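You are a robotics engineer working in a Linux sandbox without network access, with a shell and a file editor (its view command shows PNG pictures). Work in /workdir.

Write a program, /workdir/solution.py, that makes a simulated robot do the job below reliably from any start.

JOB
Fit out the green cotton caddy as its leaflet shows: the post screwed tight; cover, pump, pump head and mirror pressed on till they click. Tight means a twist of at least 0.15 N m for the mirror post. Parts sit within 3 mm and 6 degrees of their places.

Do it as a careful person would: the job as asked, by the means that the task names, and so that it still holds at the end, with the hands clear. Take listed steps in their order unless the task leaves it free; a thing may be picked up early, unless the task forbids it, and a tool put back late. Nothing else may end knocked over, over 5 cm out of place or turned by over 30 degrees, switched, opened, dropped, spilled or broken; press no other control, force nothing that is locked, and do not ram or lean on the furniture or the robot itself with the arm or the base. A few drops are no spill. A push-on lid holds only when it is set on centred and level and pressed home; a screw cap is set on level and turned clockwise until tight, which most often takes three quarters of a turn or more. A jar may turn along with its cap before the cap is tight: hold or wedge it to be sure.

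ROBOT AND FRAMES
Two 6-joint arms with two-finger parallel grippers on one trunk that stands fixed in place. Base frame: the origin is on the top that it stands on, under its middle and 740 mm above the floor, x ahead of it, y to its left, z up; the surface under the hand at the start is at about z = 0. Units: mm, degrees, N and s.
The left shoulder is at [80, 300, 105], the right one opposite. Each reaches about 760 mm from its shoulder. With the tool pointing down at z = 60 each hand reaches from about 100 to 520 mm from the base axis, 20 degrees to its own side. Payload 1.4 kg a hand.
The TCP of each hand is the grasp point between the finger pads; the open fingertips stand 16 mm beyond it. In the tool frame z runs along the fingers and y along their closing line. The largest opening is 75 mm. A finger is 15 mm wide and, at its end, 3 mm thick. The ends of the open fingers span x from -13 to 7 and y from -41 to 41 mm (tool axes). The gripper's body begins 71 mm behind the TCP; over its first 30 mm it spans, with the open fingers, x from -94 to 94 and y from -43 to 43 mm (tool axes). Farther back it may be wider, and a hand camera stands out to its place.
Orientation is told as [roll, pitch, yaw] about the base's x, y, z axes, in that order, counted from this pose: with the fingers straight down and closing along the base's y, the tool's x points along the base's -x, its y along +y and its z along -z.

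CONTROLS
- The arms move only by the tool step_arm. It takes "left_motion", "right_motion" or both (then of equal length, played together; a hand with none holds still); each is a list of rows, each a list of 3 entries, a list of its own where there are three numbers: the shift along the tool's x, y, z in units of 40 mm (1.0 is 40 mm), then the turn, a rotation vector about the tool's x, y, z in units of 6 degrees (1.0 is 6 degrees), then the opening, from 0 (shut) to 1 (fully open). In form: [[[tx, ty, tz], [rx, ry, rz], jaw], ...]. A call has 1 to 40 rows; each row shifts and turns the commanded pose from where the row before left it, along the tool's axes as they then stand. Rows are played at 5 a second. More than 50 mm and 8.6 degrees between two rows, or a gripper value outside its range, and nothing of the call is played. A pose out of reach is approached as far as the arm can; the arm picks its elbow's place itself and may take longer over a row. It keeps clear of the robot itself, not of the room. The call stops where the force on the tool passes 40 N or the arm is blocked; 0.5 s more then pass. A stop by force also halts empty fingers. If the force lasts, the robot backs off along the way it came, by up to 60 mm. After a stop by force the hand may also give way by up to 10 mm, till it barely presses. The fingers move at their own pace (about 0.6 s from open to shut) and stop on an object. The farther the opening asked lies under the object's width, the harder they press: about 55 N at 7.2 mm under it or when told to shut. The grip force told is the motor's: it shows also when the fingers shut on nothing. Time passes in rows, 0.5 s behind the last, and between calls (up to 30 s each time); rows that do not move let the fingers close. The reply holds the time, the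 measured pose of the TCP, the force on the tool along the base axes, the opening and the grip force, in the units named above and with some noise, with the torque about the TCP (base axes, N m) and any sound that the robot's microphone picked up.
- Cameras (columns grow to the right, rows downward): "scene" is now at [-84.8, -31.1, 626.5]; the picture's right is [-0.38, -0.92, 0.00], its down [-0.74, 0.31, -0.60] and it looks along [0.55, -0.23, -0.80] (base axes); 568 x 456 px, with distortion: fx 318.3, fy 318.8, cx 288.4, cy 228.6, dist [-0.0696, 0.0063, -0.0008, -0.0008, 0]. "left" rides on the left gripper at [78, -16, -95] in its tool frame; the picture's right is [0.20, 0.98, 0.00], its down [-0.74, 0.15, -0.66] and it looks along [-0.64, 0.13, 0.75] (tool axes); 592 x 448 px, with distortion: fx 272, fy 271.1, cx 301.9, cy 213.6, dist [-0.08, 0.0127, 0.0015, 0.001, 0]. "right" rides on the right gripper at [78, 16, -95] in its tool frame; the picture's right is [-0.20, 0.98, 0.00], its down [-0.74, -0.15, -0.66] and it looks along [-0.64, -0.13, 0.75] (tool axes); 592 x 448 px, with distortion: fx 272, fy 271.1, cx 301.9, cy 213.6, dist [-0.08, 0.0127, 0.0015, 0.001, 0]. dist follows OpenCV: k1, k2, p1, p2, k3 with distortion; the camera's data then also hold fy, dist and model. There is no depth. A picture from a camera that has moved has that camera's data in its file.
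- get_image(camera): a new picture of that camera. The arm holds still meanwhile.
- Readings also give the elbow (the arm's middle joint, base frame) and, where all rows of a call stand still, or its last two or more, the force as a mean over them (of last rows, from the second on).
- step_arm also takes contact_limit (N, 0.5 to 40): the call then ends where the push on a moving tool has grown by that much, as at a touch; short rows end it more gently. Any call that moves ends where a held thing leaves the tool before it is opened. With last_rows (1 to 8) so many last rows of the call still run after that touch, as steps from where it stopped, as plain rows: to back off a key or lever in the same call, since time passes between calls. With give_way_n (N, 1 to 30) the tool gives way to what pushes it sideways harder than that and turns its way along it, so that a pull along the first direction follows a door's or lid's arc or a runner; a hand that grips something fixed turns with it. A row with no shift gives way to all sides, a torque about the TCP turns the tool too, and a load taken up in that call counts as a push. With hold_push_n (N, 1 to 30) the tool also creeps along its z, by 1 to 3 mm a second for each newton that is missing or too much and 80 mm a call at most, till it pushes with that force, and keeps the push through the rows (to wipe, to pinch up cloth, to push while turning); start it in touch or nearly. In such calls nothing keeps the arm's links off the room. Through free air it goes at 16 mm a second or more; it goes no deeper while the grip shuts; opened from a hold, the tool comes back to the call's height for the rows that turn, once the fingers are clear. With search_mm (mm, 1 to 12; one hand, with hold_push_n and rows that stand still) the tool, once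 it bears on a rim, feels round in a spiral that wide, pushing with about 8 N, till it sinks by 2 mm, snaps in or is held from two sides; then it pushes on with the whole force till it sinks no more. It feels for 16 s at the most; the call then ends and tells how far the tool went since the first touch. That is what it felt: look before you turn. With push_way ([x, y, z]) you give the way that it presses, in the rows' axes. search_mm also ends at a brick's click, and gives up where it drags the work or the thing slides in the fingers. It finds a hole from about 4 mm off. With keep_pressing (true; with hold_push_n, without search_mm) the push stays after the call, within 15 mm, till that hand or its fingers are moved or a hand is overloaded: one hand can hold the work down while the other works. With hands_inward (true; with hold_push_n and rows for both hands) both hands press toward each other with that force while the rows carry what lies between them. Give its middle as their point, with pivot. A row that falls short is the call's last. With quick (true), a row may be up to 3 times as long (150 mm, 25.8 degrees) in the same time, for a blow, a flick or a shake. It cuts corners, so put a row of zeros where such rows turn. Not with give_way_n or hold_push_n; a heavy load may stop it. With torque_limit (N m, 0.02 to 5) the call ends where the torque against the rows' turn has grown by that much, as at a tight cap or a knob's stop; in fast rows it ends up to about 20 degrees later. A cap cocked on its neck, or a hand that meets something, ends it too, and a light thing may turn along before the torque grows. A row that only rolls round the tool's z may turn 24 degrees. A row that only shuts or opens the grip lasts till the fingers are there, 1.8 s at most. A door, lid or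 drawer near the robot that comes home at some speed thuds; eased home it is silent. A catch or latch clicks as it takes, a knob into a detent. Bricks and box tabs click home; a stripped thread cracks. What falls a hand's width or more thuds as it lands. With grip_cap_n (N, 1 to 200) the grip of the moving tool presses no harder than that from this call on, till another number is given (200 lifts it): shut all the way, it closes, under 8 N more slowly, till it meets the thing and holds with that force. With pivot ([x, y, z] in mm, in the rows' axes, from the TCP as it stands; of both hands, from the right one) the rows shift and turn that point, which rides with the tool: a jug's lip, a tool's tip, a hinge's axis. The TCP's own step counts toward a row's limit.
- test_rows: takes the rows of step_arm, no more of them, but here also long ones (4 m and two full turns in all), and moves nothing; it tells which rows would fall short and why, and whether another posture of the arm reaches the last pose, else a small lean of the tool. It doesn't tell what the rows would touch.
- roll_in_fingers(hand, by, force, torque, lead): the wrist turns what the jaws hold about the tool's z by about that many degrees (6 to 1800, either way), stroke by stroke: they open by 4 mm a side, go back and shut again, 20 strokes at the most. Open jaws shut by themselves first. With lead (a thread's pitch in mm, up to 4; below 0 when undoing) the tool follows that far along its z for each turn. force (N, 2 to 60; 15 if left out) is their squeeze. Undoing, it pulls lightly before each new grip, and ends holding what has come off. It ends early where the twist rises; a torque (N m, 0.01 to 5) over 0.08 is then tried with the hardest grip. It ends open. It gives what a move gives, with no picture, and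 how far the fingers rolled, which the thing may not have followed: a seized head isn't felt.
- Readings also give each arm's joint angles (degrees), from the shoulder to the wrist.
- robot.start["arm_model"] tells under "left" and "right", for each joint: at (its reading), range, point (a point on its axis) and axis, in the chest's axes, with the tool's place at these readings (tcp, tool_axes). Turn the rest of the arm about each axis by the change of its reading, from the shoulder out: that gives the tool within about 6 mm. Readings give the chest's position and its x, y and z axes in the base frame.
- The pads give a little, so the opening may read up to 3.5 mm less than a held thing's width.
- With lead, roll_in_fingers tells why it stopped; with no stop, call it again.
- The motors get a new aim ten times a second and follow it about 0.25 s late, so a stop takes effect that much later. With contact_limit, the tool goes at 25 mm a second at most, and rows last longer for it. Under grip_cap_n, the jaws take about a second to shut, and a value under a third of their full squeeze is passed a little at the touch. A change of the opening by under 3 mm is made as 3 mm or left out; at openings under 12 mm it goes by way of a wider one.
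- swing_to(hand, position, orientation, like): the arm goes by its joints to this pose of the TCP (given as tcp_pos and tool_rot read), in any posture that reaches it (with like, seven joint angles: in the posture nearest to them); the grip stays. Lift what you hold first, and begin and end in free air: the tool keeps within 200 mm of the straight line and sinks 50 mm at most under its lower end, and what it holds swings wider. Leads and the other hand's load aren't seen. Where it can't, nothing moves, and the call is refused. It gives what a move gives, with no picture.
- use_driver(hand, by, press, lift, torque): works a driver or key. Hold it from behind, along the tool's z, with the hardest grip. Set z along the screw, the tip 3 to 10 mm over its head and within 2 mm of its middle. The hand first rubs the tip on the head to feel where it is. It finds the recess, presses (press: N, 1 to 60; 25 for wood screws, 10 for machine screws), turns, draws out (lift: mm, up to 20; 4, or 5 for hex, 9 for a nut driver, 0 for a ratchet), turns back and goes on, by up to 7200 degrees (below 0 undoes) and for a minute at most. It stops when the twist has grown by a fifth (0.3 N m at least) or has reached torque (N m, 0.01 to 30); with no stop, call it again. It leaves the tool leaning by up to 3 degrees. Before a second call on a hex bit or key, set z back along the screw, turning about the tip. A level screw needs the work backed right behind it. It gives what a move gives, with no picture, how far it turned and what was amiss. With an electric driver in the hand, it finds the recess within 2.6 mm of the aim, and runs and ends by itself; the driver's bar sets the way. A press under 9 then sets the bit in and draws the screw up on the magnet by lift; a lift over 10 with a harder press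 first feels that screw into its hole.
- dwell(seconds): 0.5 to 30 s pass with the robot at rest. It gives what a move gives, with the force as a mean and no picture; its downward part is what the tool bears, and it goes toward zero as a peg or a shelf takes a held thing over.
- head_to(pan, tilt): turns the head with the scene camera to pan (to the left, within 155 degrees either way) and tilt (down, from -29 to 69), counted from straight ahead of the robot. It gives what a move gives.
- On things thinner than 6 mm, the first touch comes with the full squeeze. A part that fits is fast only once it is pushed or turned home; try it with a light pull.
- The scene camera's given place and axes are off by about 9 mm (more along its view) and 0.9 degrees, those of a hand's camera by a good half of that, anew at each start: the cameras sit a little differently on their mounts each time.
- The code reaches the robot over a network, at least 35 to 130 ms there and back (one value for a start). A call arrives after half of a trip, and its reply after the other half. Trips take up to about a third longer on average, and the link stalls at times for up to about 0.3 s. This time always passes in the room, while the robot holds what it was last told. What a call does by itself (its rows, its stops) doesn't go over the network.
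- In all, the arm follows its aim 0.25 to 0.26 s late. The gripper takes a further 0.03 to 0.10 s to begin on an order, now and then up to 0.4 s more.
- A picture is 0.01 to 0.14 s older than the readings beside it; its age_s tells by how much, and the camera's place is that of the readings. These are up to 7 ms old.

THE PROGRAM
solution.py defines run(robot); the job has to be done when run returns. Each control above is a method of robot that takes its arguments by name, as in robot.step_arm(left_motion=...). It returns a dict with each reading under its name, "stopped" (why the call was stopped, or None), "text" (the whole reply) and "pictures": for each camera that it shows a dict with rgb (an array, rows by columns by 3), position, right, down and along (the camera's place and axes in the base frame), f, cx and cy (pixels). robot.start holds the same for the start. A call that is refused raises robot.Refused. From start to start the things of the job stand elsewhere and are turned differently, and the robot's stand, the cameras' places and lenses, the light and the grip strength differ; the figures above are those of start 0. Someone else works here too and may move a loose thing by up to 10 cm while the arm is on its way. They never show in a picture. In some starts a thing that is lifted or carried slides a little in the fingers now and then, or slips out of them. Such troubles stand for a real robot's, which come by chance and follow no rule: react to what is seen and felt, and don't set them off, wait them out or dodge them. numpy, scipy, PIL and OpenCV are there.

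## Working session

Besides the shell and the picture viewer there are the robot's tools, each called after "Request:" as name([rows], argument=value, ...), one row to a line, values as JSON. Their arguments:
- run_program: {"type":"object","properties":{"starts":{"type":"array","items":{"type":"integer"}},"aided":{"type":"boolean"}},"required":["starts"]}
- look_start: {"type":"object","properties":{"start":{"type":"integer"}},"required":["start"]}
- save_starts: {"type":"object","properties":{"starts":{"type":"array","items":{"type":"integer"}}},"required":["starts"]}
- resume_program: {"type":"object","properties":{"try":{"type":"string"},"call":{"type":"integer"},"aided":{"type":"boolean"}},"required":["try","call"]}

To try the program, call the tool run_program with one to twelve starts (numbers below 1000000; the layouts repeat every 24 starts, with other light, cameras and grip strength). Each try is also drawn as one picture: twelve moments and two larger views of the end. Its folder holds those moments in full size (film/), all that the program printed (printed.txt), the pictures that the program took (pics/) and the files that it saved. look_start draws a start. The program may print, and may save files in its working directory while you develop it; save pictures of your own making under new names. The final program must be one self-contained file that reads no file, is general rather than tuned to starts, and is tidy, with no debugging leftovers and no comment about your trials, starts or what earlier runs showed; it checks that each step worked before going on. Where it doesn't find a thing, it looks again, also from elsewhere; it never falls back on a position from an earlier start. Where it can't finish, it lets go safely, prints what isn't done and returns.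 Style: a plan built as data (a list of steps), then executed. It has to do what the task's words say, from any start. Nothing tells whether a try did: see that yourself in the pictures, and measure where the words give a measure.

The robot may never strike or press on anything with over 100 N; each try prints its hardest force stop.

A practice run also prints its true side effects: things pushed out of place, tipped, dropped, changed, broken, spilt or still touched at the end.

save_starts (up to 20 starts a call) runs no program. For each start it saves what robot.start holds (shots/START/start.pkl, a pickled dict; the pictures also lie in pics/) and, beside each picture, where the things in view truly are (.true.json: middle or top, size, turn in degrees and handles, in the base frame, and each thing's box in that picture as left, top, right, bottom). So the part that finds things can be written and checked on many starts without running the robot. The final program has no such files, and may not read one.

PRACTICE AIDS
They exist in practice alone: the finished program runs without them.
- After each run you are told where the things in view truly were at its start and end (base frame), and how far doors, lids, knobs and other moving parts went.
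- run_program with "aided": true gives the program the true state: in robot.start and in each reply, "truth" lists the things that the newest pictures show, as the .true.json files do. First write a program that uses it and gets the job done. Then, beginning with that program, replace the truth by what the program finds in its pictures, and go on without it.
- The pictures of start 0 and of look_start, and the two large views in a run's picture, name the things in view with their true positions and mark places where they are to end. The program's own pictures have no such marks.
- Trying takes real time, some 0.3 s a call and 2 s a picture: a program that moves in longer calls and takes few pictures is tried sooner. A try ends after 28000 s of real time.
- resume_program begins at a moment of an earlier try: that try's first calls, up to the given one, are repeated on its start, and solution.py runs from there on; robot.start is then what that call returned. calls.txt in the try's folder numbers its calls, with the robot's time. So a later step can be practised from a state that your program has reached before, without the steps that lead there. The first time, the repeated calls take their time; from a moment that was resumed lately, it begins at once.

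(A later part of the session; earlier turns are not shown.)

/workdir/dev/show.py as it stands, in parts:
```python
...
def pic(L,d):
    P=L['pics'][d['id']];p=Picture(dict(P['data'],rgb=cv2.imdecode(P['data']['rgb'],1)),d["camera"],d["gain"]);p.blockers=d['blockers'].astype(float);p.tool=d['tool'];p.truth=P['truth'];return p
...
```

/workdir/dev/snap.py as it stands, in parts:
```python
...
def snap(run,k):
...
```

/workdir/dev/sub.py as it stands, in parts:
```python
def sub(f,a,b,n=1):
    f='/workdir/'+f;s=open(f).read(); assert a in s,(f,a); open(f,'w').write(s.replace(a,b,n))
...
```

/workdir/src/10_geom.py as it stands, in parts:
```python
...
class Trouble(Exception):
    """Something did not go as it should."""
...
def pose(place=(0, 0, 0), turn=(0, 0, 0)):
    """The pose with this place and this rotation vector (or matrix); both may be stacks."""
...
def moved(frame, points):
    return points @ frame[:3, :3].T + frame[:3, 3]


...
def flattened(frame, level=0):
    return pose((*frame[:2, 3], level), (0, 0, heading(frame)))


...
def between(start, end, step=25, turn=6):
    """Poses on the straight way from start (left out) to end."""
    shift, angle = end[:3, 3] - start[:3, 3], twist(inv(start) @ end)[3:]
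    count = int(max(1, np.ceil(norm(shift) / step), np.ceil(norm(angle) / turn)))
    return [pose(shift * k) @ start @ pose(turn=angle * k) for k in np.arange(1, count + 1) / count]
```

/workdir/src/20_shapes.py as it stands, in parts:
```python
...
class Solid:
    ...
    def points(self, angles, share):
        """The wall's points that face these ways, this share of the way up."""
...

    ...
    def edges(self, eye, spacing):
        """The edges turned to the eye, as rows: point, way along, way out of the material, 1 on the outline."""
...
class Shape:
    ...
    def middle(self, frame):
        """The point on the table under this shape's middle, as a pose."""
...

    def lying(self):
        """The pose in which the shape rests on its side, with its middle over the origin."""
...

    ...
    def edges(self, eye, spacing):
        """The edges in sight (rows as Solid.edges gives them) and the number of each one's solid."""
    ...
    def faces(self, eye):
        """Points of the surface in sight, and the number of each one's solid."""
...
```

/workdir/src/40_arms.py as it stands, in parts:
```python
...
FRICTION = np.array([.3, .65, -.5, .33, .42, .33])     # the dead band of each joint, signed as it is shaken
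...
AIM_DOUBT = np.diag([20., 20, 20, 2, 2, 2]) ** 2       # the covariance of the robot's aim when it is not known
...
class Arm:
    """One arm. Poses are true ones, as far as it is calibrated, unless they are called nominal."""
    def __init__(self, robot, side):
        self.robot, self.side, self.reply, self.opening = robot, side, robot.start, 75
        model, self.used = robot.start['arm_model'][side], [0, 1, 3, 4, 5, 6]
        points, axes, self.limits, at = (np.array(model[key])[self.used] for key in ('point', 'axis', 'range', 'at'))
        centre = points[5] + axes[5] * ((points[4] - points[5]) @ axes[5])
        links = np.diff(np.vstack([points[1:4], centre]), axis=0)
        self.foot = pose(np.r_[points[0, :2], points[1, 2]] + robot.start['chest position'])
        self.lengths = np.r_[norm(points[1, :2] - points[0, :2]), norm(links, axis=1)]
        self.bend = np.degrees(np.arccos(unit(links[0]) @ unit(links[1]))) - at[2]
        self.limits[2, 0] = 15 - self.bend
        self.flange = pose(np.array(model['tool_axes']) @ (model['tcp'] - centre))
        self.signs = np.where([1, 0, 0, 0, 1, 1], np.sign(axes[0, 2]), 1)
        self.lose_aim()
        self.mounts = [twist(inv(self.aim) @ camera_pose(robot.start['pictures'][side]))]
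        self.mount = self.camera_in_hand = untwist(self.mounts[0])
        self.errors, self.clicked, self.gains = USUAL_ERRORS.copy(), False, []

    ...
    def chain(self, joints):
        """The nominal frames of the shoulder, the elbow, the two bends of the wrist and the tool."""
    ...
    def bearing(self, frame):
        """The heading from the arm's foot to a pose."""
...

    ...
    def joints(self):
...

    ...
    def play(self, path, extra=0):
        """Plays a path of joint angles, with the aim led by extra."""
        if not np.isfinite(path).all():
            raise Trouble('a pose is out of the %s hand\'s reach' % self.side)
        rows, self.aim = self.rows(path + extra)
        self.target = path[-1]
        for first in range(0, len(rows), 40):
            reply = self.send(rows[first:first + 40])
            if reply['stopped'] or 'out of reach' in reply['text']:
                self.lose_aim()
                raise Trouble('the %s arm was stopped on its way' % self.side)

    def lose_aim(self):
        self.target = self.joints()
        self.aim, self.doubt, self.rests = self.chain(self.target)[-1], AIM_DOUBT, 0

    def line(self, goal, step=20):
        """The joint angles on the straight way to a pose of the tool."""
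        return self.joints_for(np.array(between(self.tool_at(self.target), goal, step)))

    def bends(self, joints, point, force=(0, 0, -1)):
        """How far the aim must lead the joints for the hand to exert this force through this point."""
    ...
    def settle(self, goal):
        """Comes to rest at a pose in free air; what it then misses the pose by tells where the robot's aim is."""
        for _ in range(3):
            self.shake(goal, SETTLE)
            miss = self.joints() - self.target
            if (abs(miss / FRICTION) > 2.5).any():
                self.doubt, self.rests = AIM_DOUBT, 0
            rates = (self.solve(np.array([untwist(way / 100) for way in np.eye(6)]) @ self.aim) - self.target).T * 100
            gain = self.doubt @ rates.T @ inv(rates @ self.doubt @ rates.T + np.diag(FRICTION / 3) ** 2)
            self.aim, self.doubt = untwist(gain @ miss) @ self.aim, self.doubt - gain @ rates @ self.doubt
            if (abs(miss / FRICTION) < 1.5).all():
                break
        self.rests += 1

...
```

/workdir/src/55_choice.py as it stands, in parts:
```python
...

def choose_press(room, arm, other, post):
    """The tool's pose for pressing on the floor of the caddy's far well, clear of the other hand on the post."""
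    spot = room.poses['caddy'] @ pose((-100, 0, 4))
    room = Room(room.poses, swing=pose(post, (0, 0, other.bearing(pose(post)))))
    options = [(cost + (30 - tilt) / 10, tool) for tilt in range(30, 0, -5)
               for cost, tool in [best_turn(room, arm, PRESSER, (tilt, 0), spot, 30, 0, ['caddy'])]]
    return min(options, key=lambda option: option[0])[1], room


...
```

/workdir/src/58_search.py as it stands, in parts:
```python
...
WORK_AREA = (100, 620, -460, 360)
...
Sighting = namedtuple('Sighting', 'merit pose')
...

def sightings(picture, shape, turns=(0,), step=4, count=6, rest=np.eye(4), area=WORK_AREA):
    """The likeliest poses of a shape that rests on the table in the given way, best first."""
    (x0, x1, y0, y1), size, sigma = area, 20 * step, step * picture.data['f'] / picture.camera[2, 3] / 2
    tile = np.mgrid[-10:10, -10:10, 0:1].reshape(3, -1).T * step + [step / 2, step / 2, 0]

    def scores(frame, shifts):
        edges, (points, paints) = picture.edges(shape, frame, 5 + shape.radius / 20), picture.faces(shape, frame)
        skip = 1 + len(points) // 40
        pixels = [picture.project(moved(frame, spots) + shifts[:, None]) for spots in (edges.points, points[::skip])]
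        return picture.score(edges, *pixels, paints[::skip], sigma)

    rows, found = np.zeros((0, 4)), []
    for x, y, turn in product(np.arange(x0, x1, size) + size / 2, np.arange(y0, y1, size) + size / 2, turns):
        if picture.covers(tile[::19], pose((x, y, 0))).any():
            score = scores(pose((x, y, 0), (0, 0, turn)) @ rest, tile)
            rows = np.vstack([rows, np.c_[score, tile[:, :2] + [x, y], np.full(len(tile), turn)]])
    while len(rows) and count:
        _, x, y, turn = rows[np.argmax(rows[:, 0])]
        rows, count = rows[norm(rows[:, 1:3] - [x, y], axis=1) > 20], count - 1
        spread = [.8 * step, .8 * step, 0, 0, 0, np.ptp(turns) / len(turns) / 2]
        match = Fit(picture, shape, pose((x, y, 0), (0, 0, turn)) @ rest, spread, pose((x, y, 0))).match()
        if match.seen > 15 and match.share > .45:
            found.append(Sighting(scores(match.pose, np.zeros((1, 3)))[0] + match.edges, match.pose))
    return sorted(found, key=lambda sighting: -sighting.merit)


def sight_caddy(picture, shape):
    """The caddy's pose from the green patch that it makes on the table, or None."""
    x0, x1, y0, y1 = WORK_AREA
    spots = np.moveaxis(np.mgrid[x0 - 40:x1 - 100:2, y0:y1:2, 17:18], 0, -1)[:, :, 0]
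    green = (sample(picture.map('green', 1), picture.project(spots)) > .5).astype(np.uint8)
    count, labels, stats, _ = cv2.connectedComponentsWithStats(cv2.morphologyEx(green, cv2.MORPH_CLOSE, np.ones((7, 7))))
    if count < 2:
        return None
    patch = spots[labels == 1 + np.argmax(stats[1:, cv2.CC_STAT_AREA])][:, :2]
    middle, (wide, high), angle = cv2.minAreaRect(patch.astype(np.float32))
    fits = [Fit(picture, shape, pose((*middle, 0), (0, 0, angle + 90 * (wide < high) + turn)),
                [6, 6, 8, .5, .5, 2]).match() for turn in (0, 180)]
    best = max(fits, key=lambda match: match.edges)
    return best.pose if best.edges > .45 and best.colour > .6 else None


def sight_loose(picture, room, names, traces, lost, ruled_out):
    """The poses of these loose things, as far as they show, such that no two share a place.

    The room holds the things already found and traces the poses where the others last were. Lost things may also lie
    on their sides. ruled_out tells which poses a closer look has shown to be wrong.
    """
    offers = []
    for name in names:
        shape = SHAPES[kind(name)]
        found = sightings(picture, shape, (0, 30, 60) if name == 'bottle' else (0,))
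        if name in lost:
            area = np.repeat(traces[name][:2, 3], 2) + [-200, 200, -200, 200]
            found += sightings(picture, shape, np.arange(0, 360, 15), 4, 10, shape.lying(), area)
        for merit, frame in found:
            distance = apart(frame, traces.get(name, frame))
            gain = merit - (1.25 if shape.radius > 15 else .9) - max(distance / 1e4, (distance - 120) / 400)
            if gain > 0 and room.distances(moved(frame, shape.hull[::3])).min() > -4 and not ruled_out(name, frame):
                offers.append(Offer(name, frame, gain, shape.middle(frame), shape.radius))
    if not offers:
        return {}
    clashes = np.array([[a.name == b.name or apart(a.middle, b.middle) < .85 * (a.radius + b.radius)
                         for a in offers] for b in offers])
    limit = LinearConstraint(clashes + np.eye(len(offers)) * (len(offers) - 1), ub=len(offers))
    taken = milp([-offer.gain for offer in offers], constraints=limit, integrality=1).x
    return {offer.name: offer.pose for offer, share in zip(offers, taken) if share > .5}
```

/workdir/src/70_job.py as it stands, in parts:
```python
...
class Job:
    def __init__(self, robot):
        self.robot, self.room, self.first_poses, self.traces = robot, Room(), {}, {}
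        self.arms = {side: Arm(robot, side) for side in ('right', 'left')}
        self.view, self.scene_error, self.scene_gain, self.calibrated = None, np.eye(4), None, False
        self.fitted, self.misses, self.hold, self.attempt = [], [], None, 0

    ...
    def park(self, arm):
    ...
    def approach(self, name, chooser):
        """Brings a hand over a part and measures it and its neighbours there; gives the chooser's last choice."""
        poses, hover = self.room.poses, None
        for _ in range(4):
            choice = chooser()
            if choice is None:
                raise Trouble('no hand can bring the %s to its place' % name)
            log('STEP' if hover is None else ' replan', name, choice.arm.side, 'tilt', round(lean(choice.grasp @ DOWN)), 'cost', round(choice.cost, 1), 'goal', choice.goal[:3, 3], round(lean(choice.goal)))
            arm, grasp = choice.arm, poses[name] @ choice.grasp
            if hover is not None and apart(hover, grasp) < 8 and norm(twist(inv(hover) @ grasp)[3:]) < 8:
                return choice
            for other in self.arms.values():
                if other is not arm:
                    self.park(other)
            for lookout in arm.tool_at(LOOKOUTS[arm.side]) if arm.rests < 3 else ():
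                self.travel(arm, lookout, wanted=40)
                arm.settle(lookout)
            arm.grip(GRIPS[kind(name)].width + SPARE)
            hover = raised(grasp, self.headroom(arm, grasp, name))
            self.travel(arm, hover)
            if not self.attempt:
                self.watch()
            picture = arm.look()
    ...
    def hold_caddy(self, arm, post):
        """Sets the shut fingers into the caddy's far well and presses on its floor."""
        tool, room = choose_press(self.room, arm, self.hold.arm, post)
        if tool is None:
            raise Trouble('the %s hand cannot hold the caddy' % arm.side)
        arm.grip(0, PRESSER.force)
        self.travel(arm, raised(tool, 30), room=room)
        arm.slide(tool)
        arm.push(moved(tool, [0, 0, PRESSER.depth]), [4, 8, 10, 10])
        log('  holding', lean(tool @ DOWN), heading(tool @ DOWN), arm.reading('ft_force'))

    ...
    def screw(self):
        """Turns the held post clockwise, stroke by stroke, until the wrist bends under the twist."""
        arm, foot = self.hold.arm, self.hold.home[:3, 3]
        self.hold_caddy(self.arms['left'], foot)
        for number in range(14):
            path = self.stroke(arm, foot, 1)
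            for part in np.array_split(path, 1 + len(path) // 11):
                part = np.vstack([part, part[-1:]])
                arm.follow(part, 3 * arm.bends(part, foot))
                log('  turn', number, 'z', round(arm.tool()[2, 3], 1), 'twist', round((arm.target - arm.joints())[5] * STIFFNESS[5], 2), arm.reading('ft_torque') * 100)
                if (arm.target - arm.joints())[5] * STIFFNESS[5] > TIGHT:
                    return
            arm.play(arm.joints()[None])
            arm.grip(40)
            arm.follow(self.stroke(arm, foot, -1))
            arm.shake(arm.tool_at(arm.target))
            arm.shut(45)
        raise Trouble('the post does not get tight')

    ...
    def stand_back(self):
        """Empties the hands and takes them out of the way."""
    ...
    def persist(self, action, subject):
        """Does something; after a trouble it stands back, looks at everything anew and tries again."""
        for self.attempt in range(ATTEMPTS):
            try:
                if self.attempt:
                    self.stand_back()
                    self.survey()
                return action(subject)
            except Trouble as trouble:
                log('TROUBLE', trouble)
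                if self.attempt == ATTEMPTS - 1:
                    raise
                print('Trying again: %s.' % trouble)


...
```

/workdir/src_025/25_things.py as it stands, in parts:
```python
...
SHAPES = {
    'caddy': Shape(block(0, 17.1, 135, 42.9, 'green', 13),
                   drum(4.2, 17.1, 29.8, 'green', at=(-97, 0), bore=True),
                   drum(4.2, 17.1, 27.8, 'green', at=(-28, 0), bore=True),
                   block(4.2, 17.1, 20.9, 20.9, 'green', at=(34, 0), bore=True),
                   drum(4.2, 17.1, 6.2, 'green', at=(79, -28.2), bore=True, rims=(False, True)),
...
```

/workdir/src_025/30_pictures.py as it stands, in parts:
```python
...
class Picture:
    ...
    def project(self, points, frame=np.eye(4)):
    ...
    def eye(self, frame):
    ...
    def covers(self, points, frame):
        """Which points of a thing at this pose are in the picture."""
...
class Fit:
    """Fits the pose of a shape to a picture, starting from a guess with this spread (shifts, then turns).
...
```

View /workdir/v/s.png

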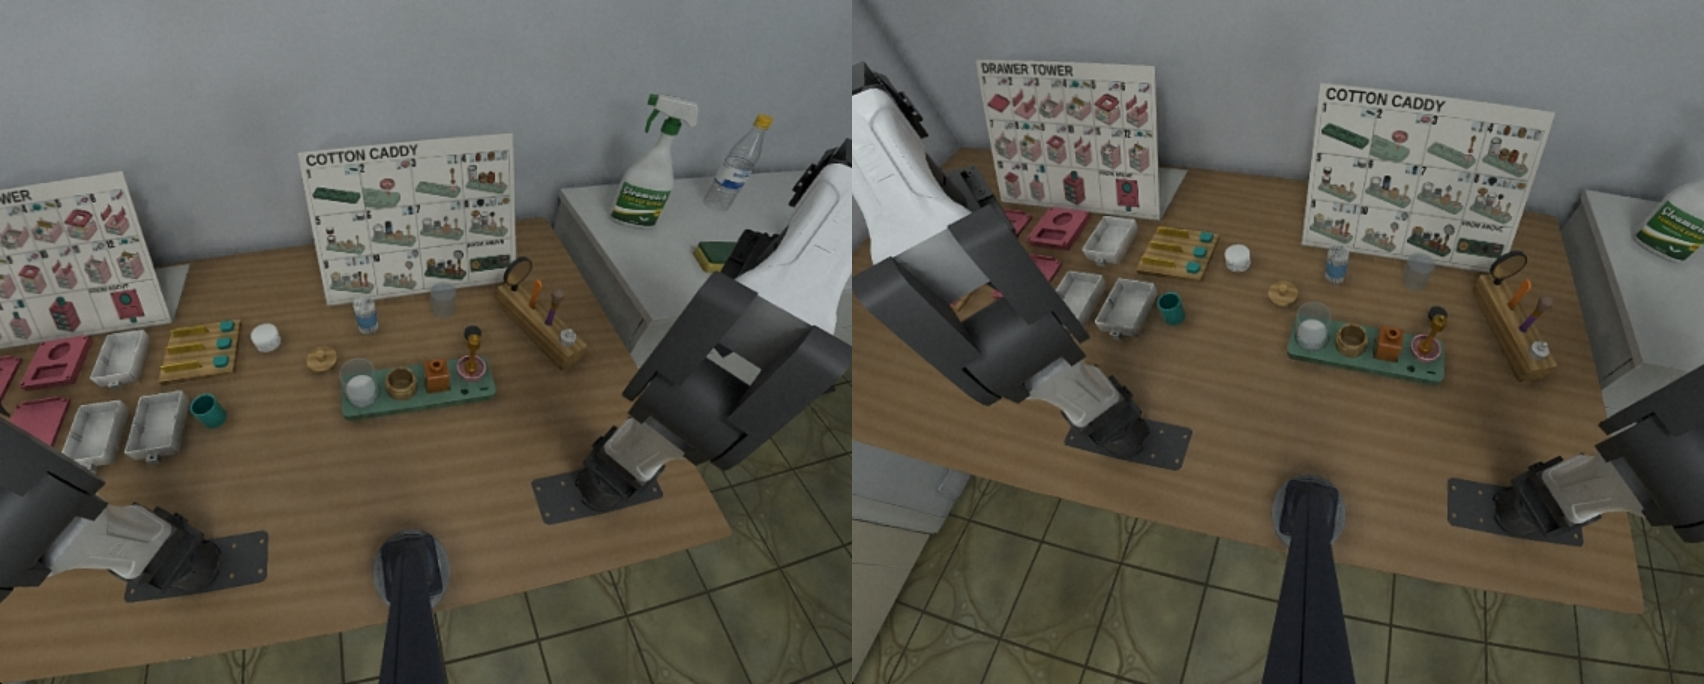

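```bash
cd /workdir; cat > /tmp/e.py <<'E'
exec(open('/workdir/dev/sub.py').read())
A='src/40_arms.py';J='src/70_job.py';S='src/58_search.py'
sub(A,"""            if reply['stopped'] or 'out of reach' in reply['text']:
                self.lose_aim()
""","""            if reply['stopped'] or 'out of reach' in reply['text']:
                self.twin.reply = reply
                self.twin.lose_aim()
                self.lose_aim()
""")
sub(A,"""    def lose_aim(self):
        self.target = self.joints()
        self.aim, self.doubt, self.rests = self.chain(self.target)[-1], AIM_DOUBT, 0
""","""    def lose_aim(self):
        \"\"\"After a stop the robot aims both arms at where they are.\"\"\"
        self.target = self.joints()
        self.aim = self.chain(self.target)[-1]
        self.doubt_aim()

    def doubt_aim(self):
        self.doubt, self.rests = AIM_DOUBT, 0
""")
sub(A,"""            if (abs(miss / FRICTION) > 2.5).any():
                self.doubt, self.rests = AIM_DOUBT, 0
""","""            if (abs(miss / FRICTION) > 2.5).any():
                self.doubt_aim()
""")
sub(A,"""        self.robot, self.side, self.reply, self.opening = robot, side, robot.start, 75
""","""        self.robot, self.side, self.reply, self.opening, self.twin = robot, side, robot.start, 75, None
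""")
sub(J,"""        self.arms = {side: Arm(robot, side) for side in ('right', 'left')}
""","""        self.arms = {side: Arm(robot, side) for side in ('right', 'left')}
        self.arms['left'].twin, self.arms['right'].twin = self.arms.values()
""")
sub(J,"""            for other in self.arms.values():
                if other is not arm:
                    self.park(other)
""","""            self.park(arm.twin)
""")
sub(J,"""            if choice is None:
                raise Trouble('no hand""","""            if choice is None:
                self.misses.append((name, poses[name]))
                raise Trouble('no hand""")
sub(J,"""                if self.attempt:
                    self.stand_back()
""","""                for arm in self.arms.values() if self.attempt > 1 else ():
                    arm.doubt_aim()
                if self.attempt:
                    self.stand_back()
""")
sub(J,"self.hold_caddy(self.arms['left'], foot)","self.hold_caddy(arm.twin, foot)")
sub(J,"choose_press(self.room, arm, self.hold.arm, post)","choose_press(self.room, arm, post)")
sub('src/55_choice.py',"def choose_press(room, arm, other, post):","def choose_press(room, arm, post):")
sub('src/55_choice.py',"other.bearing(pose(post))","arm.twin.bearing(pose(post))")
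between(S,"def sightings(","def sight_caddy",'''def scores(picture, shape, frame, step, shifts=np.zeros((1, 3))):
    """How well a shape at this pose, and shifted from there, explains a picture that is blurred to suit the step."""
    edges, (points, paints) = picture.edges(shape, frame, 5 + shape.radius / 20), picture.faces(shape, frame)
    skip, sigma = 1 + len(points) // 40, step * picture.data['f'] / picture.camera[2, 3] / 2
    pixels = [picture.project(moved(frame, spots) + shifts[:, None]) for spots in (edges.points, points[::skip])]
    return picture.score(edges, *pixels, paints[::skip], sigma)


def sightings_at(picture, shape, guesses, step, turning):
    """The poses to which these guesses at a shape on the table can be fitted, best first."""
    found, spread = [], [.8 * step, .8 * step, 0, 0, 0, turning]
    for guess in guesses:
        match = Fit(picture, shape, guess, spread, flattened(shape.middle(guess))).match()
        if match.seen > 15 and match.share > .45:
            found.append(Sighting(scores(picture, shape, match.pose, step)[0] + match.edges, match.pose))
    return sorted(found, key=lambda sighting: -sighting.merit)


def sightings(picture, shape, turns=(0,), step=4, count=6, rest=np.eye(4), area=WORK_AREA):
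    """The likeliest poses of a shape that rests on the table in the given way, best first."""
    (x0, x1, y0, y1), size, rows, guesses = area, 20 * step, np.zeros((0, 4)), []
    tile = np.mgrid[-10:10, -10:10, 0:1].reshape(3, -1).T * step + [step / 2, step / 2, 0]
    for x, y, turn in product(np.arange(x0, x1, size) + size / 2, np.arange(y0, y1, size) + size / 2, turns):
        if picture.covers(tile[::19], pose((x, y, 0))).any():
            score = scores(picture, shape, pose((x, y, 0), (0, 0, turn)) @ rest, step, tile)
            rows = np.vstack([rows, np.c_[score, tile[:, :2] + [x, y], np.full(len(tile), turn)]])
    while len(rows) and len(guesses) < count:
        _, x, y, turn = rows[np.argmax(rows[:, 0])]
        rows = rows[norm(rows[:, 1:3] - [x, y], axis=1) > 20]
        guesses.append(pose((x, y, 0), (0, 0, turn)) @ rest)
    return sightings_at(picture, shape, guesses, step, np.ptp(turns) / len(turns) / 2)


''')
sub(S,"""        if name in lost:
            area""","""        if name in traces and name not in lost:
            found += sightings_at(picture, shape, [traces[name]], 4, 0)
        if name in lost:
            area""")
E
python /tmp/e.py; cat src/10_geom.py src/20_shapes.py src/25_things.py; cat dev/m3.py dev/sub.py
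```

```text
"""Fit out the cotton caddy as its leaflet shows.

The things are found by matching shape models to the pictures. Each arm is first calibrated against the caddy.
Then PLAN is worked off: a part is fetched, measured in the fingers, set in its place and checked there.
Lengths are in mm and angles in degrees; a pose is a 4 x 4 matrix.
"""
from collections import namedtuple
from contextlib import suppress
from itertools import product

import cv2
import numpy as np
from numpy.linalg import inv, norm
from scipy.optimize import LinearConstraint, least_squares, milp
from scipy.spatial.transform import Rotation


class Trouble(Exception):
    """Something did not go as it should."""


# ---------------------------------------------------------------- poses

def pose(place=(0, 0, 0), turn=(0, 0, 0)):
    """The pose with this place and this rotation vector (or matrix); both may be stacks."""
    place, turn = np.asarray(place, float), np.asarray(turn, float)
    if turn.shape != (3, 3):
        turn = Rotation.from_rotvec(turn, degrees=True).as_matrix()
    result = np.zeros(np.broadcast_shapes(place.shape[:-1], turn.shape[:-2]) + (4, 4))
    result[..., :3, :3], result[..., :3, 3], result[..., 3, 3] = turn, place, 1
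    return result


def spin(axis, angle):
    """A turn about the x, y or z axis (0, 1, 2); the angle may be an array."""
    angle = np.radians(angle)
    result = np.tile(np.eye(4), np.shape(angle) + (1, 1))
    a, b = (axis + 1) % 3, (axis + 2) % 3
    result[..., a, a] = result[..., b, b] = np.cos(angle)
    result[..., b, a], result[..., a, b] = np.sin(angle), -np.sin(angle)
    return result


def twist(frame):
    """The place and the rotation vector of a pose, as six numbers."""
    return np.concatenate([frame[..., :3, 3], Rotation.from_matrix(frame[..., :3, :3]).as_rotvec(degrees=True)], -1)


def untwist(six):
    return pose(six[:3], six[3:])


def moved(frame, points):
    return points @ frame[:3, :3].T + frame[:3, 3]


def raised(frame, height):
    return pose((0, 0, height)) @ frame


def flattened(frame, level=0):
    return pose((*frame[:2, 3], level), (0, 0, heading(frame)))


def apart(a, b):
    """The level distance between two poses."""
    return norm((a - b)[:2, 3])


def heading(frame):
    return np.degrees(np.arctan2(frame[1, 0], frame[0, 0]))


def lean(frame):
    """How far the z axis of a pose is from upright."""
    return np.degrees(np.arccos(np.clip(frame[2, 2], -1, 1)))


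def lies(frame):
    return lean(frame) > 45


def wrap(angle, period=360):
    return (angle + period / 2) % period - period / 2


def unit(vectors):
    return vectors / (norm(vectors, axis=-1, keepdims=True) + 1e-9)


def between(start, end, step=25, turn=6):
    """Poses on the straight way from start (left out) to end."""
    shift, angle = end[:3, 3] - start[:3, 3], twist(inv(start) @ end)[3:]
    count = int(max(1, np.ceil(norm(shift) / step), np.ceil(norm(angle) / turn)))
    return [pose(shift * k) @ start @ pose(turn=angle * k) for k in np.arange(1, count + 1) / count]


# ---------------------------------------------------------------- shapes

def compass(angles):
    return np.stack([np.cos(angles), np.sin(angles)], -1)


class Solid:
    """A convex piece between two level sections, each (z, half x, half y, corner radius, middle x, middle y).

    A bore is a hole, open at its top. rims tells whether the lower and the upper section show as edges.
    """
    AROUND = np.linspace(0, 2 * np.pi, 145) + 1e-4

    def __init__(self, low, high, paint, bore=False, rims=(True, True), frame=np.eye(4)):
        self.low, self.high = np.array(low, float), np.array(high, float)
        self.paint, self.bore, self.rims, self.frame = paint, bore, rims, frame
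        caps = [[0, 0, -1, low[0]], [0, 0, 1, -high[0]]]
        self.planes = np.vstack([self.walls(self.AROUND[:-1:6]), caps]) @ inv(frame)
        self.fine_walls = self.walls(self.AROUND)

    def placed(self, frame):
        return Solid(self.low, self.high, self.paint, self.bore, self.rims, frame @ self.frame)

    def points(self, angles, share):
        """The wall's points that face these ways, this share of the way up."""
        z, hx, hy, corner, x, y = self.low + share * (self.high - self.low)
        ways = compass(angles)
        flat = np.sign(ways) * [hx - corner, hy - corner] + corner * ways + [x, y]
        return np.c_[flat, np.full(len(flat), z)]

    def walls(self, angles):
        """The wall's tangent planes: a point lies outside where plane . (x, y, z, 1) > 0."""
        ways, low, high = compass(angles), self.points(angles, 0), self.points(angles, 1)
        normals = unit(np.c_[ways, -((high - low)[:, :2] * ways).sum(1) / (self.high[0] - self.low[0])])
        return np.c_[normals, -(normals * low).sum(1)]

    def ring(self, share, spacing):
        """Points evenly spread round a section, and the ways that they face."""
        line = self.points(self.AROUND, share)
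        length = np.r_[0, np.cumsum(norm(np.diff(line, axis=0), axis=1))]
        count = max(12, int(length[-1] / spacing))
        at = (np.arange(count) + .5) / count * length[-1]
        return np.stack([np.interp(at, length, c) for c in line.T], 1), np.interp(at, length, self.AROUND)

    def levels(self, spacing):
        count = max(1, round((self.high[0] - self.low[0]) / spacing))
        return (np.arange(count) + .5) / count

    def edges(self, eye, spacing):
        """The edges turned to the eye, as rows: point, way along, way out of the material, 1 on the outline."""
        eye = np.r_[moved(inv(self.frame), eye), 1]
        rows = [np.zeros((0, 10))]
        for share, cap_seen in ((0, eye[2] < self.low[0]), (1, eye[2] > self.high[0])):
            if not self.rims[share]:
                continue
            points, angles = self.ring(share, spacing)
            walls = self.walls(angles)
            facing = walls @ eye / norm(eye[:3] - points, axis=1)
            outline = ((facing > 0) != cap_seen) & (not self.bore)
            shown = (facing < -.25) | bool(share) if self.bore else (facing > 0) | cap_seen
            shown = shown & (outline | (abs(facing) > .12) | (facing > 0) & self.bore)
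            outward = walls[:, :3] * (-1 if self.bore else 1) + [0, 0, 2 * share - 1]
            along = np.c_[compass(angles + np.pi / 2), 0 * angles]
            rows.append(np.c_[points, along, outward, outline][shown])
        facing = self.fine_walls @ eye
        for k in np.flatnonzero(facing[1:] * facing[:-1] < 0) if not self.bore else ():
            angle = self.AROUND[k:k + 1] + np.diff(self.AROUND[:2]) * facing[k] / (facing[k] - facing[k + 1])
            low, high = self.points(angle, 0)[0], self.points(angle, 1)[0]
            for share in self.levels(spacing):
                rows.append([np.r_[low + share * (high - low), unit(high - low), self.fine_walls[k, :3], 1]])
        rows = np.vstack(rows)
        turn = self.frame[:3, :3].T
        return np.c_[moved(self.frame, rows[:, :3]), rows[:, 3:6] @ turn, rows[:, 6:9] @ turn, rows[:, 9]]

    def skin(self, spacing):
        """Points spread over the surface, as rows: point, normal."""
        rows = []
        for share in self.levels(spacing):
            points, angles = self.ring(share, spacing)
            rows.append(np.c_[points, self.walls(angles)[:, :3]])
        for share, section in enumerate((self.low, self.high)):
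            middle, count = section[[4, 5, 0]], max(1, round(min(section[1:3]) / spacing))
            for scale in (np.arange(count) + .5) / count:
                points = middle + scale * (self.ring(share, spacing / scale)[0] - middle)
                rows.append(np.c_[points, np.tile([0, 0, 2 * share - 1], (len(points), 1))])
        rows = np.vstack(rows)
        return np.c_[moved(self.frame, rows[:, :3]), rows[:, 3:] @ self.frame[:3, :3].T]


def drum(z0, z1, r0, paint, r1=None, at=(0, 0), **more):
    r1 = r1 or r0
    return Solid((z0, r0, r0, r0, *at), (z1, r1, r1, r1, *at), paint, **more)


def block(z0, z1, hx, hy, paint, corner=.5, at=(0, 0), **more):
    return Solid((z0, hx, hy, corner, *at), (z1, hx, hy, corner, *at), paint, **more)


def hidden(points, eye, planes):
    """Which points the solids with these planes (solids x planes x 4) hide from the eye."""
    if not len(planes):
        return np.zeros(len(points), bool)
    here = np.einsum('spk,nk->nsp', planes[..., :3], points, optimize=True) + planes[..., 3] + .35
    there = planes[..., :3] @ eye + planes[..., 3] + .35
    crossing = here / np.where(here == there, 1e-9, here - there)
    enter = np.where(here > 0, np.where(there > 0, 2, crossing), 0).max(2)
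    leave = np.where((here <= 0) & (there > 0), crossing, 1).min(2)
    return (enter < leave).any(1)


class Shape:
    """A thing's solids, in its own frame: the origin is the middle of its foot, z is its axis."""

    def __init__(self, *solids):
        self.solids, self.paints = solids, np.array([s.paint for s in solids])
        self.planes = np.array([s.planes for s in solids if not s.bore])
        self.opaque = self.planes[[s.paint != 'clear' for s in solids if not s.bore]]
        self.hull = np.vstack([moved(s.frame, s.ring(share, 6)[0]) for s in solids if not s.bore
                               for share in np.r_[0, s.levels(8), 1]])
        self.height, self.radius = self.hull[:, 2].max(), norm(self.hull[:, :2], axis=1).max()
        self.skins = [s.skin(max(4, self.radius / 7)) for s in solids]

    def loaded(self, parts):
        """This shape with other shapes on it, given as pairs of shape and pose."""
        return Shape(*self.solids, *[s.placed(frame) for shape, frame in parts for s in shape.solids if not s.bore])

    def middle(self, frame):
        """The point on the table under this shape's middle, as a pose."""
        return pose((*moved(frame, np.array([0, 0, self.height / 2]))[:2], 0))

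    def lying(self):
        """The pose in which the shape rests on its side, with its middle over the origin."""
        frames = [spin(1, tilt) @ spin(2, turn) @ pose((0, 0, -self.height / 2))
                  for tilt in range(85, 96) for turn in (0, 90)]
        return min((raised(frame, -moved(frame, self.hull)[:, 2].min()) for frame in frames),
                   key=lambda frame: round(frame[2, 3] + self.height / 2 * frame[2, 2], 1))

    def in_sight(self, points, eye):
        """Which of its points the thing itself leaves in sight; those in a bore are seen through its mouth."""
        points = points.copy()
        for solid in self.solids:
            if solid.bore and eye[2] > solid.high[0]:
                rise = (solid.high[0] + .4 - points[:, 2:]) / (eye[2] - points[:, 2:] + 1e-9)
                mouth = points + (eye - points) * rise
                inside = (np.c_[points, np.ones(len(points))] @ solid.planes.T).max(1) < .1
                inside &= (np.c_[mouth, np.ones(len(points))] @ solid.planes[:-2].T).max(1) < .1
                points[inside] = mouth[inside]
        return ~hidden(points, eye, self.opaque)

    def edges(self, eye, spacing):
        """The edges in sight (rows as Solid.edges gives them) and the number of each one's solid."""
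        rows = [s.edges(eye, spacing) for s in self.solids]
        owners, rows = np.repeat(np.arange(len(rows)), [len(r) for r in rows]), np.vstack(rows)
        shown = self.in_sight(rows[:, :3], eye)
        beyond = rows[:, :3] + 1.5 * unit(rows[:, 6:9])
        rows[:, 9] *= ~hidden(beyond + unit(beyond - eye) * 300, eye, self.planes)
        return rows[shown], owners[shown]

    def faces(self, eye):
        """Points of the surface in sight, and the number of each one's solid."""
        rows = [skin[(unit(eye - skin[:, :3]) * skin[:, 3:]).sum(1) > (2 if s.bore else .3), :3]
                for s, skin in zip(self.solids, self.skins)]
        owners, points = np.repeat(np.arange(len(rows)), [len(r) for r in rows]), np.vstack(rows)
        shown = self.in_sight(points, eye)
        return points[shown], owners[shown]


def hand_shape(opening):
    """Both fingers as the hand's camera sees them, in the tool's frame."""
    levels = [(-61, -92, 31), (-43, -60, 19.3), (-23, -35, 10.9), (-3, -20.7, 5), (9, -11, 2.9), (13, -4, 2.6)]
    solids = []
    for side in (1, -1):
        cuts = [(z, (6.6 - back) / 2, thick / 2, .3, (6.6 + back) / 2, side * (opening + thick) / 2)
                for z, back, thick in levels]
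        solids += [Solid(a, b, 'black', rims=(False, b is cuts[-1])) for a, b in zip(cuts, cuts[1:])]
    return Shape(*solids)


def spatula_shape():
    cuts = [(z, half, 2, .5, 0, 0) for z, half in ((0, 6.2), (60, 6.2), (68.3, 8.9), (81.4, 8.9), (87.7, 4.9))]
    return Shape(*[Solid(a, b, 'orange', rims=(a is cuts[0], b is cuts[-1])) for a, b in zip(cuts, cuts[1:])])


SMOOTH = (False, False)
DISC = pose((0, 0, 48)) @ spin(0, 90)
SHAPES = {
    'caddy': Shape(block(0, 17.1, 135, 42.9, 'green', 13),
                   drum(4.2, 17.1, 29.8, 'green', at=(-97, 0), bore=True),
                   drum(4.2, 17.1, 27.8, 'green', at=(-28, 0), bore=True),
                   block(4.2, 17.1, 20.9, 20.9, 'green', at=(34, 0), bore=True),
                   drum(4.2, 17.1, 6.2, 'green', at=(79, -28.2), bore=True, rims=(False, True)),
                   block(4.2, 17.1, 7, 2.4, 'green', at=(114, -28.2), bore=True, rims=(False, True)),
                   drum(17.1, 31, 2.5, 'brass', at=(99, 13))),
    'rack': Shape(block(0, 43.5, 104, 23, 'wood', 1)),
    'dish': Shape(drum(0, 12.3, 25.7, 'pink'), drum(2.5, 12.3, 23, 'pink', bore=True)),
    'post': Shape(drum(0, 12.2, 11.9, 'brass'), drum(12.2, 69.3, 4.8, 'brass'), drum(69.3, 87, 10.7, 'brass'),
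                  drum(87, 96, 2.8, 'brass')),
    'bottle': Shape(block(0, 57, 19.6, 19.6, 'amber', 1.5), drum(57, 68.3, 10.4, 'amber'),
                    drum(57, 68.3, 5.6, 'amber', bore=True, rims=(False, True))),
    'pot': Shape(drum(0, 29.5, 26.8, 'wood'), drum(29.5, 39, 24.3, 'wood'), drum(3, 39, 21.4, 'wood', bore=True)),
    'tube': Shape(drum(0, 77.5, 28.8, 'clear')),
    'pads': Shape(drum(0, 29, 25, 'cotton')),
    'bundle': Shape(drum(0, 19, 18.5, 'cotton', rims=(True, False)), drum(19, 52.5, 20.2, 'blue'),
                    drum(52.5, 71.5, 18.5, 'cotton', rims=(False, True))),
    'pump': Shape(drum(0, 40, 2, 'white'), drum(40, 54.2, 14.5, 'white'), drum(54.2, 60.2, 6.2, 'white'),
                  drum(60.2, 68.5, 3.8, 'white')),
    'cover': Shape(drum(0, 53.3, 26.8, 'clear')),
    'head': Shape(drum(0, 12.4, 9, 'black'), drum(12.4, 20.6, 16.8, 'black')),
    'lid': Shape(drum(0, 7, 25, 'wood'), drum(7, 12.5, 28.8, 'wood'), drum(12.5, 27.2, 8.7, 'wood')),
    'spatula': spatula_shape(),
    'brush': Shape(drum(0, 62, 5.6, 'purple'), drum(62, 77, 6.5, 'brass'),
                   drum(77, 95.7, 6.8, 'tan', 11.6, rims=SMOOTH), drum(95.7, 101.4, 11.6, 'tan', 10.7, rims=SMOOTH),
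                   drum(101.4, 107, 10.7, 'tan', 3.9, rims=SMOOTH)),
    'mirror': Shape(drum(0, 17, 6.8, 'black', rims=(True, False)), drum(-4.7, 4.7, 31.6, 'black', frame=DISC),
                    drum(-5.2, 5.2, 28.7, 'glass', frame=DISC)),
    'leaflet': Shape(block(0, 303, 1.5, 211, 'white', frame=spin(1, 33))),
    'cup': Shape(drum(0, 50, 22, 'teal')),
    # the room that a hand and its wrist need to turn the post
    'swing': Shape(drum(125, 300, 105, 'black'), drum(190, 330, 80, 'black', at=(55, 0))),
}


from show import *
from multiprocessing import Pool
def one(run):
    L=load(run);f=next(f for f in L['fits'] if f['name']=='dish');p=pic(L,f['pics'][0]);tp=true_poses(p.truth);t=time.time()
    C=flattened(max([g for g in L['fits'] if g['n']==f['n']][:2],key=lambda g:g['match'][1])['match'][0]);E=C@inv(dict(tp)['caddy'])
    job=Job.__new__(Job);job.room=Room(caddy=C);job.fitted=[];job.misses=[];p.own=p.blockers[:14];job.find_stands(p);p.blockers=np.vstack([p.own,job.room.blockers()])
    job.room.poses.update(sight_loose(p,job.room,LOOSE,{},[],job.ruled_out))
    e={n:min([apart(F,E@T) for k,T in tp if k==kind(n)],default=-1) for n,F in job.room.poses.items()}
    return run,[n for n in LOOSE+list(RACK_SEATS)+['leaflet'] if n not in e],{n:round(d) for n,d in e.items() if d>7},round(time.time()-t)
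if __name__=='__main__':
    runs=[r.split('/')[-1] for r in sorted(glob.glob('/workdir/runs/02[0145]_*')) if '024_start34' not in r]
    R=Pool(2).map(one,runs);print(len(R),max(r[3] for r in R))
    for r in R:
        if r[1] or r[2]:print(r)
def sub(f,a,b,n=1):
    f='/workdir/'+f;s=open(f).read(); assert a in s,(f,a); open(f,'w').write(s.replace(a,b,n))
def between(f,a,b,new):
    f='/workdir/'+f;s=open(f).read();i=s.index(a);j=s.index(b,i) if b else len(s);open(f,'w').write(s[:i]+new+s[j:])
```

```bash
cd /workdir; cat src/30_pictures.py
```

```text
# ---------------------------------------------------------------- pictures

TABLE = np.float32([131, 107, 78])
# The ranges of log brightness, log red / green and log blue / green, where the table has the colour TABLE.
PAINTS = {
    'green': ((3.7, 5.3), (-.45, -.18), (-.28, -.06)),
    'pink': ((4.2, 5.4), (.22, .48), (-.07, .12)),
    'brass': ((3.5, 5.0), (.2, .55), (-2.2, -.58)),
    'amber': ((3.5, 4.9), (.38, .75), (-1.3, -.36)),
    'orange': ((3.8, 5.0), (.38, .75), (-1.3, -.44)),
    'wood': ((3.6, 5.3), (.17, .33), (-.65, -.38)),
    'clear': ((4.4, 5.4), (-.06, .11), (-.15, .1)),
    'cotton': ((4.7, 6.0), (-.05, .05), (-.05, .07)),
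    'white': ((4.6, 6.0), (-.05, .06), (-.07, .07)),
    'blue': ((4.1, 5.1), (-.5, -.15), (.08, .35)),
    'purple': ((3.7, 4.7), (.22, .6), (.1, .8)),
    'tan': ((4.1, 5.0), (.13, .26), (-.19, -.06)),
    'black': ((2.5, 4.15), (-.1, .1), (-.14, .15)),
    'teal': ((3.3, 5.0), (-2.5, -.6), (-.15, .2)),
    'table': ((3.6, 5.2), (.14, .27), (-.42, -.22)),
}
OPPONENT = np.float32([[.3, .59, .11], [.9, -.9, 0], [.35, .35, -.7]]).T
Edges = namedtuple('Edges', 'points pixels normals outline paints')
# A match: the pose; the shares of the edges that are found, of the faces that have their colour and of those that
# show the bare table instead; the number of the edge points in sight, and their share.
Match = namedtuple('Match', 'pose edges colour bare seen share')


def sample(image, pixels):
    """The image's values at these pixels; zero outside it."""
    flat = pixels.reshape(-1, 2).astype(np.float32)
    padded = np.vstack([flat, np.zeros((512 - len(flat) % 512, 2), np.float32)]).reshape(-1, 512, 2)
    values = cv2.remap(image, padded, None, cv2.INTER_LINEAR).reshape((-1,) + image.shape[2:])
    return values[:len(flat)].reshape(pixels.shape[:-1] + image.shape[2:])


def blur(image, sigma):
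    return cv2.GaussianBlur(image, (0, 0), sigma)


class Picture:
    """A picture, the pose of its camera and the solids in the way: the robot's own, and all that are known."""

    def __init__(self, data, camera, usual_gain=None):
        self.data, self.camera, self.maps = data, camera, {}
        self.own = self.blockers = np.zeros((0, 26, 4))
        self.rgb = blur(data['rgb'].astype(np.float32), .6)
        self.gain = self.table_gain(usual_gain)
        self.rgb *= self.gain
        self.tone = self.rgb @ OPPONENT
        logs = np.log(blur(self.rgb, .6) + 6)
        self.hue = np.dstack([logs.mean(2), logs[..., 0] - logs[..., 1], logs[..., 2] - logs[..., 1]])
        gx, gy = (cv2.Sobel(self.tone, -1, k, 1 - k, scale=1 / 8) for k in (1, 0))
        xx, xy, yy = (gx * gx).sum(2), (gx * gy).sum(2), (gy * gy).sum(2)
        self.lines = np.dstack([xx - yy, 2 * xy]) / (blur(xx + yy, 1.2) * 1.5 + 9)[..., None]

    def table_gain(self, usual):
        """The gains that give the table top its known colour; the usual ones where too little of it shows."""
        spots = np.mgrid[140:500:6, -400:240:6, 0:1].reshape(3, -1).T
        colours = sample(self.rgb, self.project(spots)) + 1
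        red, green, blue = colours.T
        wooden = (red > .95 * green) & (red > 1.25 * blue) & (red < 1.7 * green) & (green < 1.9 * blue)
        if wooden.sum() >= 500:
            return TABLE / np.median(colours[wooden], 0)
        if usual is None:
            raise Trouble('the table is not in the picture')
        return usual

    def project(self, points, frame=np.eye(4)):
        seen = moved(inv(self.camera) @ frame, points)
        x, y = np.moveaxis(seen[..., :2] / np.maximum(seen[..., 2:], 1), -1, 0)
        k1, k2, p1, p2 = self.data['dist'][:4]
        r2 = np.minimum(x * x + y * y, 3)
        scale = 1 + k1 * r2 + k2 * r2 * r2
        u = x * scale + 2 * p1 * x * y + p2 * (r2 + 2 * x * x)
        v = y * scale + 2 * p2 * x * y + p1 * (r2 + 2 * y * y)
        return np.stack([self.data['f'] * u + self.data['cx'], self.data['fy'] * v + self.data['cy']], -1)

    def eye(self, frame):
        return moved(inv(frame), self.camera[:3, 3])

    def covers(self, points, frame):
        """Which points of a thing at this pose are in the picture."""
        pixels, ahead = self.project(points, frame), moved(inv(self.camera) @ frame, points)[:, 2] > 20
        return ahead & ((pixels > 4) & (pixels < np.array(self.rgb.shape[1::-1]) - 5)).all(1)

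    def unblocked(self, points, frame):
        return self.covers(points, frame) & ~hidden(moved(frame, points), self.camera[:3, 3], self.blockers)

    def edges(self, shape, frame, spacing=4):
        """The edges that a shape at this pose would show, about this many pixels apart."""
        eye = self.eye(frame)
        rows, owners = shape.edges(eye, max(1.5, spacing * norm(eye - [0, 0, shape.height / 2]) / self.data['f']))
        points = rows[:, :3]
        across = unit(np.cross(rows[:, 3:6], points - eye))
        across *= np.sign((across * rows[:, 6:9]).sum(1, keepdims=True))
        pixels = self.project(points, frame)
        normals = unit(self.project(points + .1 * rows[:, 3:6], frame) - pixels)[:, ::-1] * [1, -1]
        normals *= np.sign(((self.project(points + .1 * across, frame) - pixels) * normals).sum(1, keepdims=True))
        return Edges(points, pixels, normals, rows[:, 9] > 0, shape.paints[owners])

    def faces(self, shape, frame):
        """Points of the painted faces that a shape at this pose would show, and their paints."""
        points, owners = shape.faces(self.eye(frame))
        painted = np.isin(shape.paints[owners], list(PAINTS))
        return points[painted], shape.paints[owners][painted]

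    def map(self, name, sigma=0):
        """The directions of the edges ('lines') or how well each pixel fits a paint, blurred by sigma."""
        if (name, sigma) not in self.maps:
            if sigma:
                image = blur(self.map(name), sigma)
            elif name == 'lines':
                image = self.lines
            else:
                low, high = np.float32(PAINTS[name]).T
                off = np.maximum(0, np.maximum(low - self.hue, self.hue - high)) / np.float32([.15, .03, .035])
                image = np.exp(-.5 * (off * off).sum(2))
            self.maps[name, sigma] = image
        return self.maps[name, sigma]

    def painted(self, pixels, paints, sigma=0):
        """How well these pixels fit their paints; the last axis but one runs over the paints."""
        values = np.zeros(pixels.shape[:-1])
        for paint in set(paints) & set(PAINTS):
            values[..., paints == paint] = sample(self.map(paint, sigma), pixels[..., paints == paint, :])
        return values

    def score(self, edges, edge_pixels, face_pixels, paints, sigma):
        """How well the picture shows a thing whose edges and faces fall on these pixels; both may be stacks."""
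        nx, ny = edges.normals.T
        lines = (sample(self.map('lines', sigma), edge_pixels) * np.c_[nx * nx - ny * ny, 2 * nx * ny]).sum(-1)
        outside = (edge_pixels + (2 + sigma) * edges.normals)[..., edges.outline, :]
        colour = mean(self.painted(face_pixels, paints, sigma / 2))
        spill = mean(self.painted(outside, edges.paints[edges.outline], sigma / 2))
        return (1 + sigma / 2) * mean(lines) + .7 * (colour - .7 * spill)

    def peaks(self, edges, reach):
        """Where each edge point's normal crosses edges of the picture: their offsets and strengths."""
        offsets = np.arange(-reach - 1, reach + 1.1, .5)
        line = edges.pixels + offsets[:, None, None] * edges.normals
        tone = sum(sample(self.tone, line + k * edges.normals[:, ::-1] * [1, -1]) for k in (-1.2, 0, 1.2)) / 3
        slope = norm(tone[2:] - tone[:-2], axis=2)
        before, here, after = slope[:-2], slope[1:-1], slope[2:]
        place = offsets[2:-2, None] + .25 * (before - after) / np.minimum(before - 2 * here + after, -1e-6)
        strength = (here >= before) & (here > after)
        strength = strength * here ** 2 / (here ** 2 + 9 + .05 * slope.max(0) ** 2)
        inside = self.painted(line[2:-2] - 2 * edges.normals, edges.paints)
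        plain = ~edges.outline | (edges.paints == 'clear')
        return np.clip(place, -50, 50), strength * np.where(plain, 1, .35 + .65 * inside)


def mean(values):
    return values.sum(-1) / max(1, values.shape[-1])


class Fit:
    """Fits the pose of a shape to a picture, starting from a guess with this spread (shifts, then turns).

    The spread counts along the axes and about the origin of the pose 'about'.
    """

    def __init__(self, picture, shape, guess, spread, about=None):
        self.picture, self.shape = picture, shape
        self.about = guess if about is None else about
        self.local = inv(self.about) @ guess
        self.basis = np.diag(spread)[np.flatnonzero(spread)]
        self.state = np.zeros(len(self.basis))

    def pose(self, change=0):
        return self.about @ untwist((self.state + change) @ self.basis) @ self.local

    def shown(self, points):
        return self.picture.unblocked(points, self.pose()) & (moved(self.pose(), points)[:, 2] > -1)

    def edges(self, spacing):
        """The edges in sight, and their share of those turned to the camera."""
        edges = self.picture.edges(self.shape, self.pose(), spacing)
        shown = self.shown(edges.points)
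        return Edges(*(column[shown] for column in edges)), mean(shown)

    def faces(self):
        points, paints = self.picture.faces(self.shape, self.pose())
        shown = self.shown(points)
        return points[shown], paints[shown]

    def motion(self, points):
        """The points' pixels, and how they move with each number of the state."""
        pixels = self.picture.project(points, self.pose())
        return pixels, np.array([self.picture.project(points, self.pose(change)) - pixels
                                 for change in np.eye(len(self.state)) * .01]) * 100

    def search(self):
        """Tries many poses in a narrowing cloud."""
        random, count = np.random.default_rng(0), len(self.state)
        cloud = np.eye(count)
        for width, sigma in ((1.2, 3), (.6, 2), (.3, 1.3), (.15, 1)):
            changes = random.multivariate_normal(np.zeros(count), cloud * width ** 2, 300 * count)
            changes[0] = 0
            (edges, _), (points, paints) = self.edges(7), self.faces()
            step = 1 + len(points) // 80
            pixels = [at + np.tensordot(changes, motion, 1)
                      for at, motion in (self.motion(edges.points), self.motion(points[::step]))]
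            score = self.picture.score(edges, *pixels, paints[::step], sigma)
            best = changes[np.argsort(.02 * ((self.state + changes) ** 2).sum(1) - score)[:8 * count]]
            self.state = self.state + best[0]
            cloud = (best - best[0]).T @ (best - best[0]) / len(best) / width ** 2 * 4 + .01 * np.eye(count)

    def refine(self, sigmas):
        """Draws the shape's edges on to those of the picture; gives how well each one is met, and the share seen."""
        edges, share = self.edges(3)
        place, strength = self.picture.peaks(edges, 5)
        rates, change = (self.motion(edges.points)[1] * edges.normals).sum(2), np.zeros(len(self.state))
        for sigma in sigmas:
            pull = strength * np.exp(-.5 * ((place - change @ rates) / sigma) ** 2)
            total = (pull.sum(0) + .15) * max(1, place.shape[1] / 50)
            stiffness = (rates * pull.sum(0) / total) @ rates.T + np.eye(len(change))
            change = np.linalg.solve(stiffness, rates @ ((pull * place).sum(0) / total) - self.state)
        self.state = self.state + change
        return (strength * np.exp(-.5 * ((place - change @ rates) / .9) ** 2)).max(0), share

    def match(self):
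        self.search()
        self.refine((2, 1.5, 1.2))
        (met, share), (points, paints) = self.refine((1, .8, .6, .6)), self.faces()
        pixels = self.picture.project(points, self.pose())
        return Match(self.pose(), mean(met), mean(self.picture.painted(pixels, paints)),
                     mean(sample(self.picture.map('table'), pixels)), len(met), share)
```

```bash
cd /workdir; cat > /tmp/e.py <<'E'
exec(open('/workdir/dev/sub.py').read())
S='src/58_search.py'
sub(S,"""        if name in traces and name not in lost:
            found += sightings_at(picture, shape, [traces[name]], 4, 0)
""","""        if name in traces:
            found += sightings_at(picture, shape, [flattened(traces[name])], 4, 0)
""")
E
python /tmp/e.py; cd dev; cat > q.py <<'E'
from snap import *
L,room,arms,S=snap('029_start41',6)
for n in (362,364):
  f=[f for f in L['fits'] if f['n']==n and f['name']=='head'][0];p=pic(L,f['pics'][0])
  T=S['job']['traces']['head']
  print([(round(s.merit,2),s.pose[:3,3]) for s in sightings_at(p,SHAPES['head'],[flattened(T)],4,0)])
  area=np.repeat(T[:2,3], 2) + [-200, 200, -200, 200]
  print([(round(s.merit,2),s.pose[:3,3]) for s in sightings(p,SHAPES['head'],np.arange(0,360,15),4,10,SHAPES['head'].lying(),area)])
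E
python q.py; python m3.py
```

```text
[]
[(np.float64(1.46), array([ 407.08, -187.74,   15.37]))]
[]
[(np.float64(1.5), array([ 411.41, -180.44,   15.37])), (np.float64(0.99), array([309.1 , -52.31,  15.37]))]
39 23
('020_start3', [], {'bottle': 10}, 16)
('024_start25', [], {'head': 8}, 15)
```

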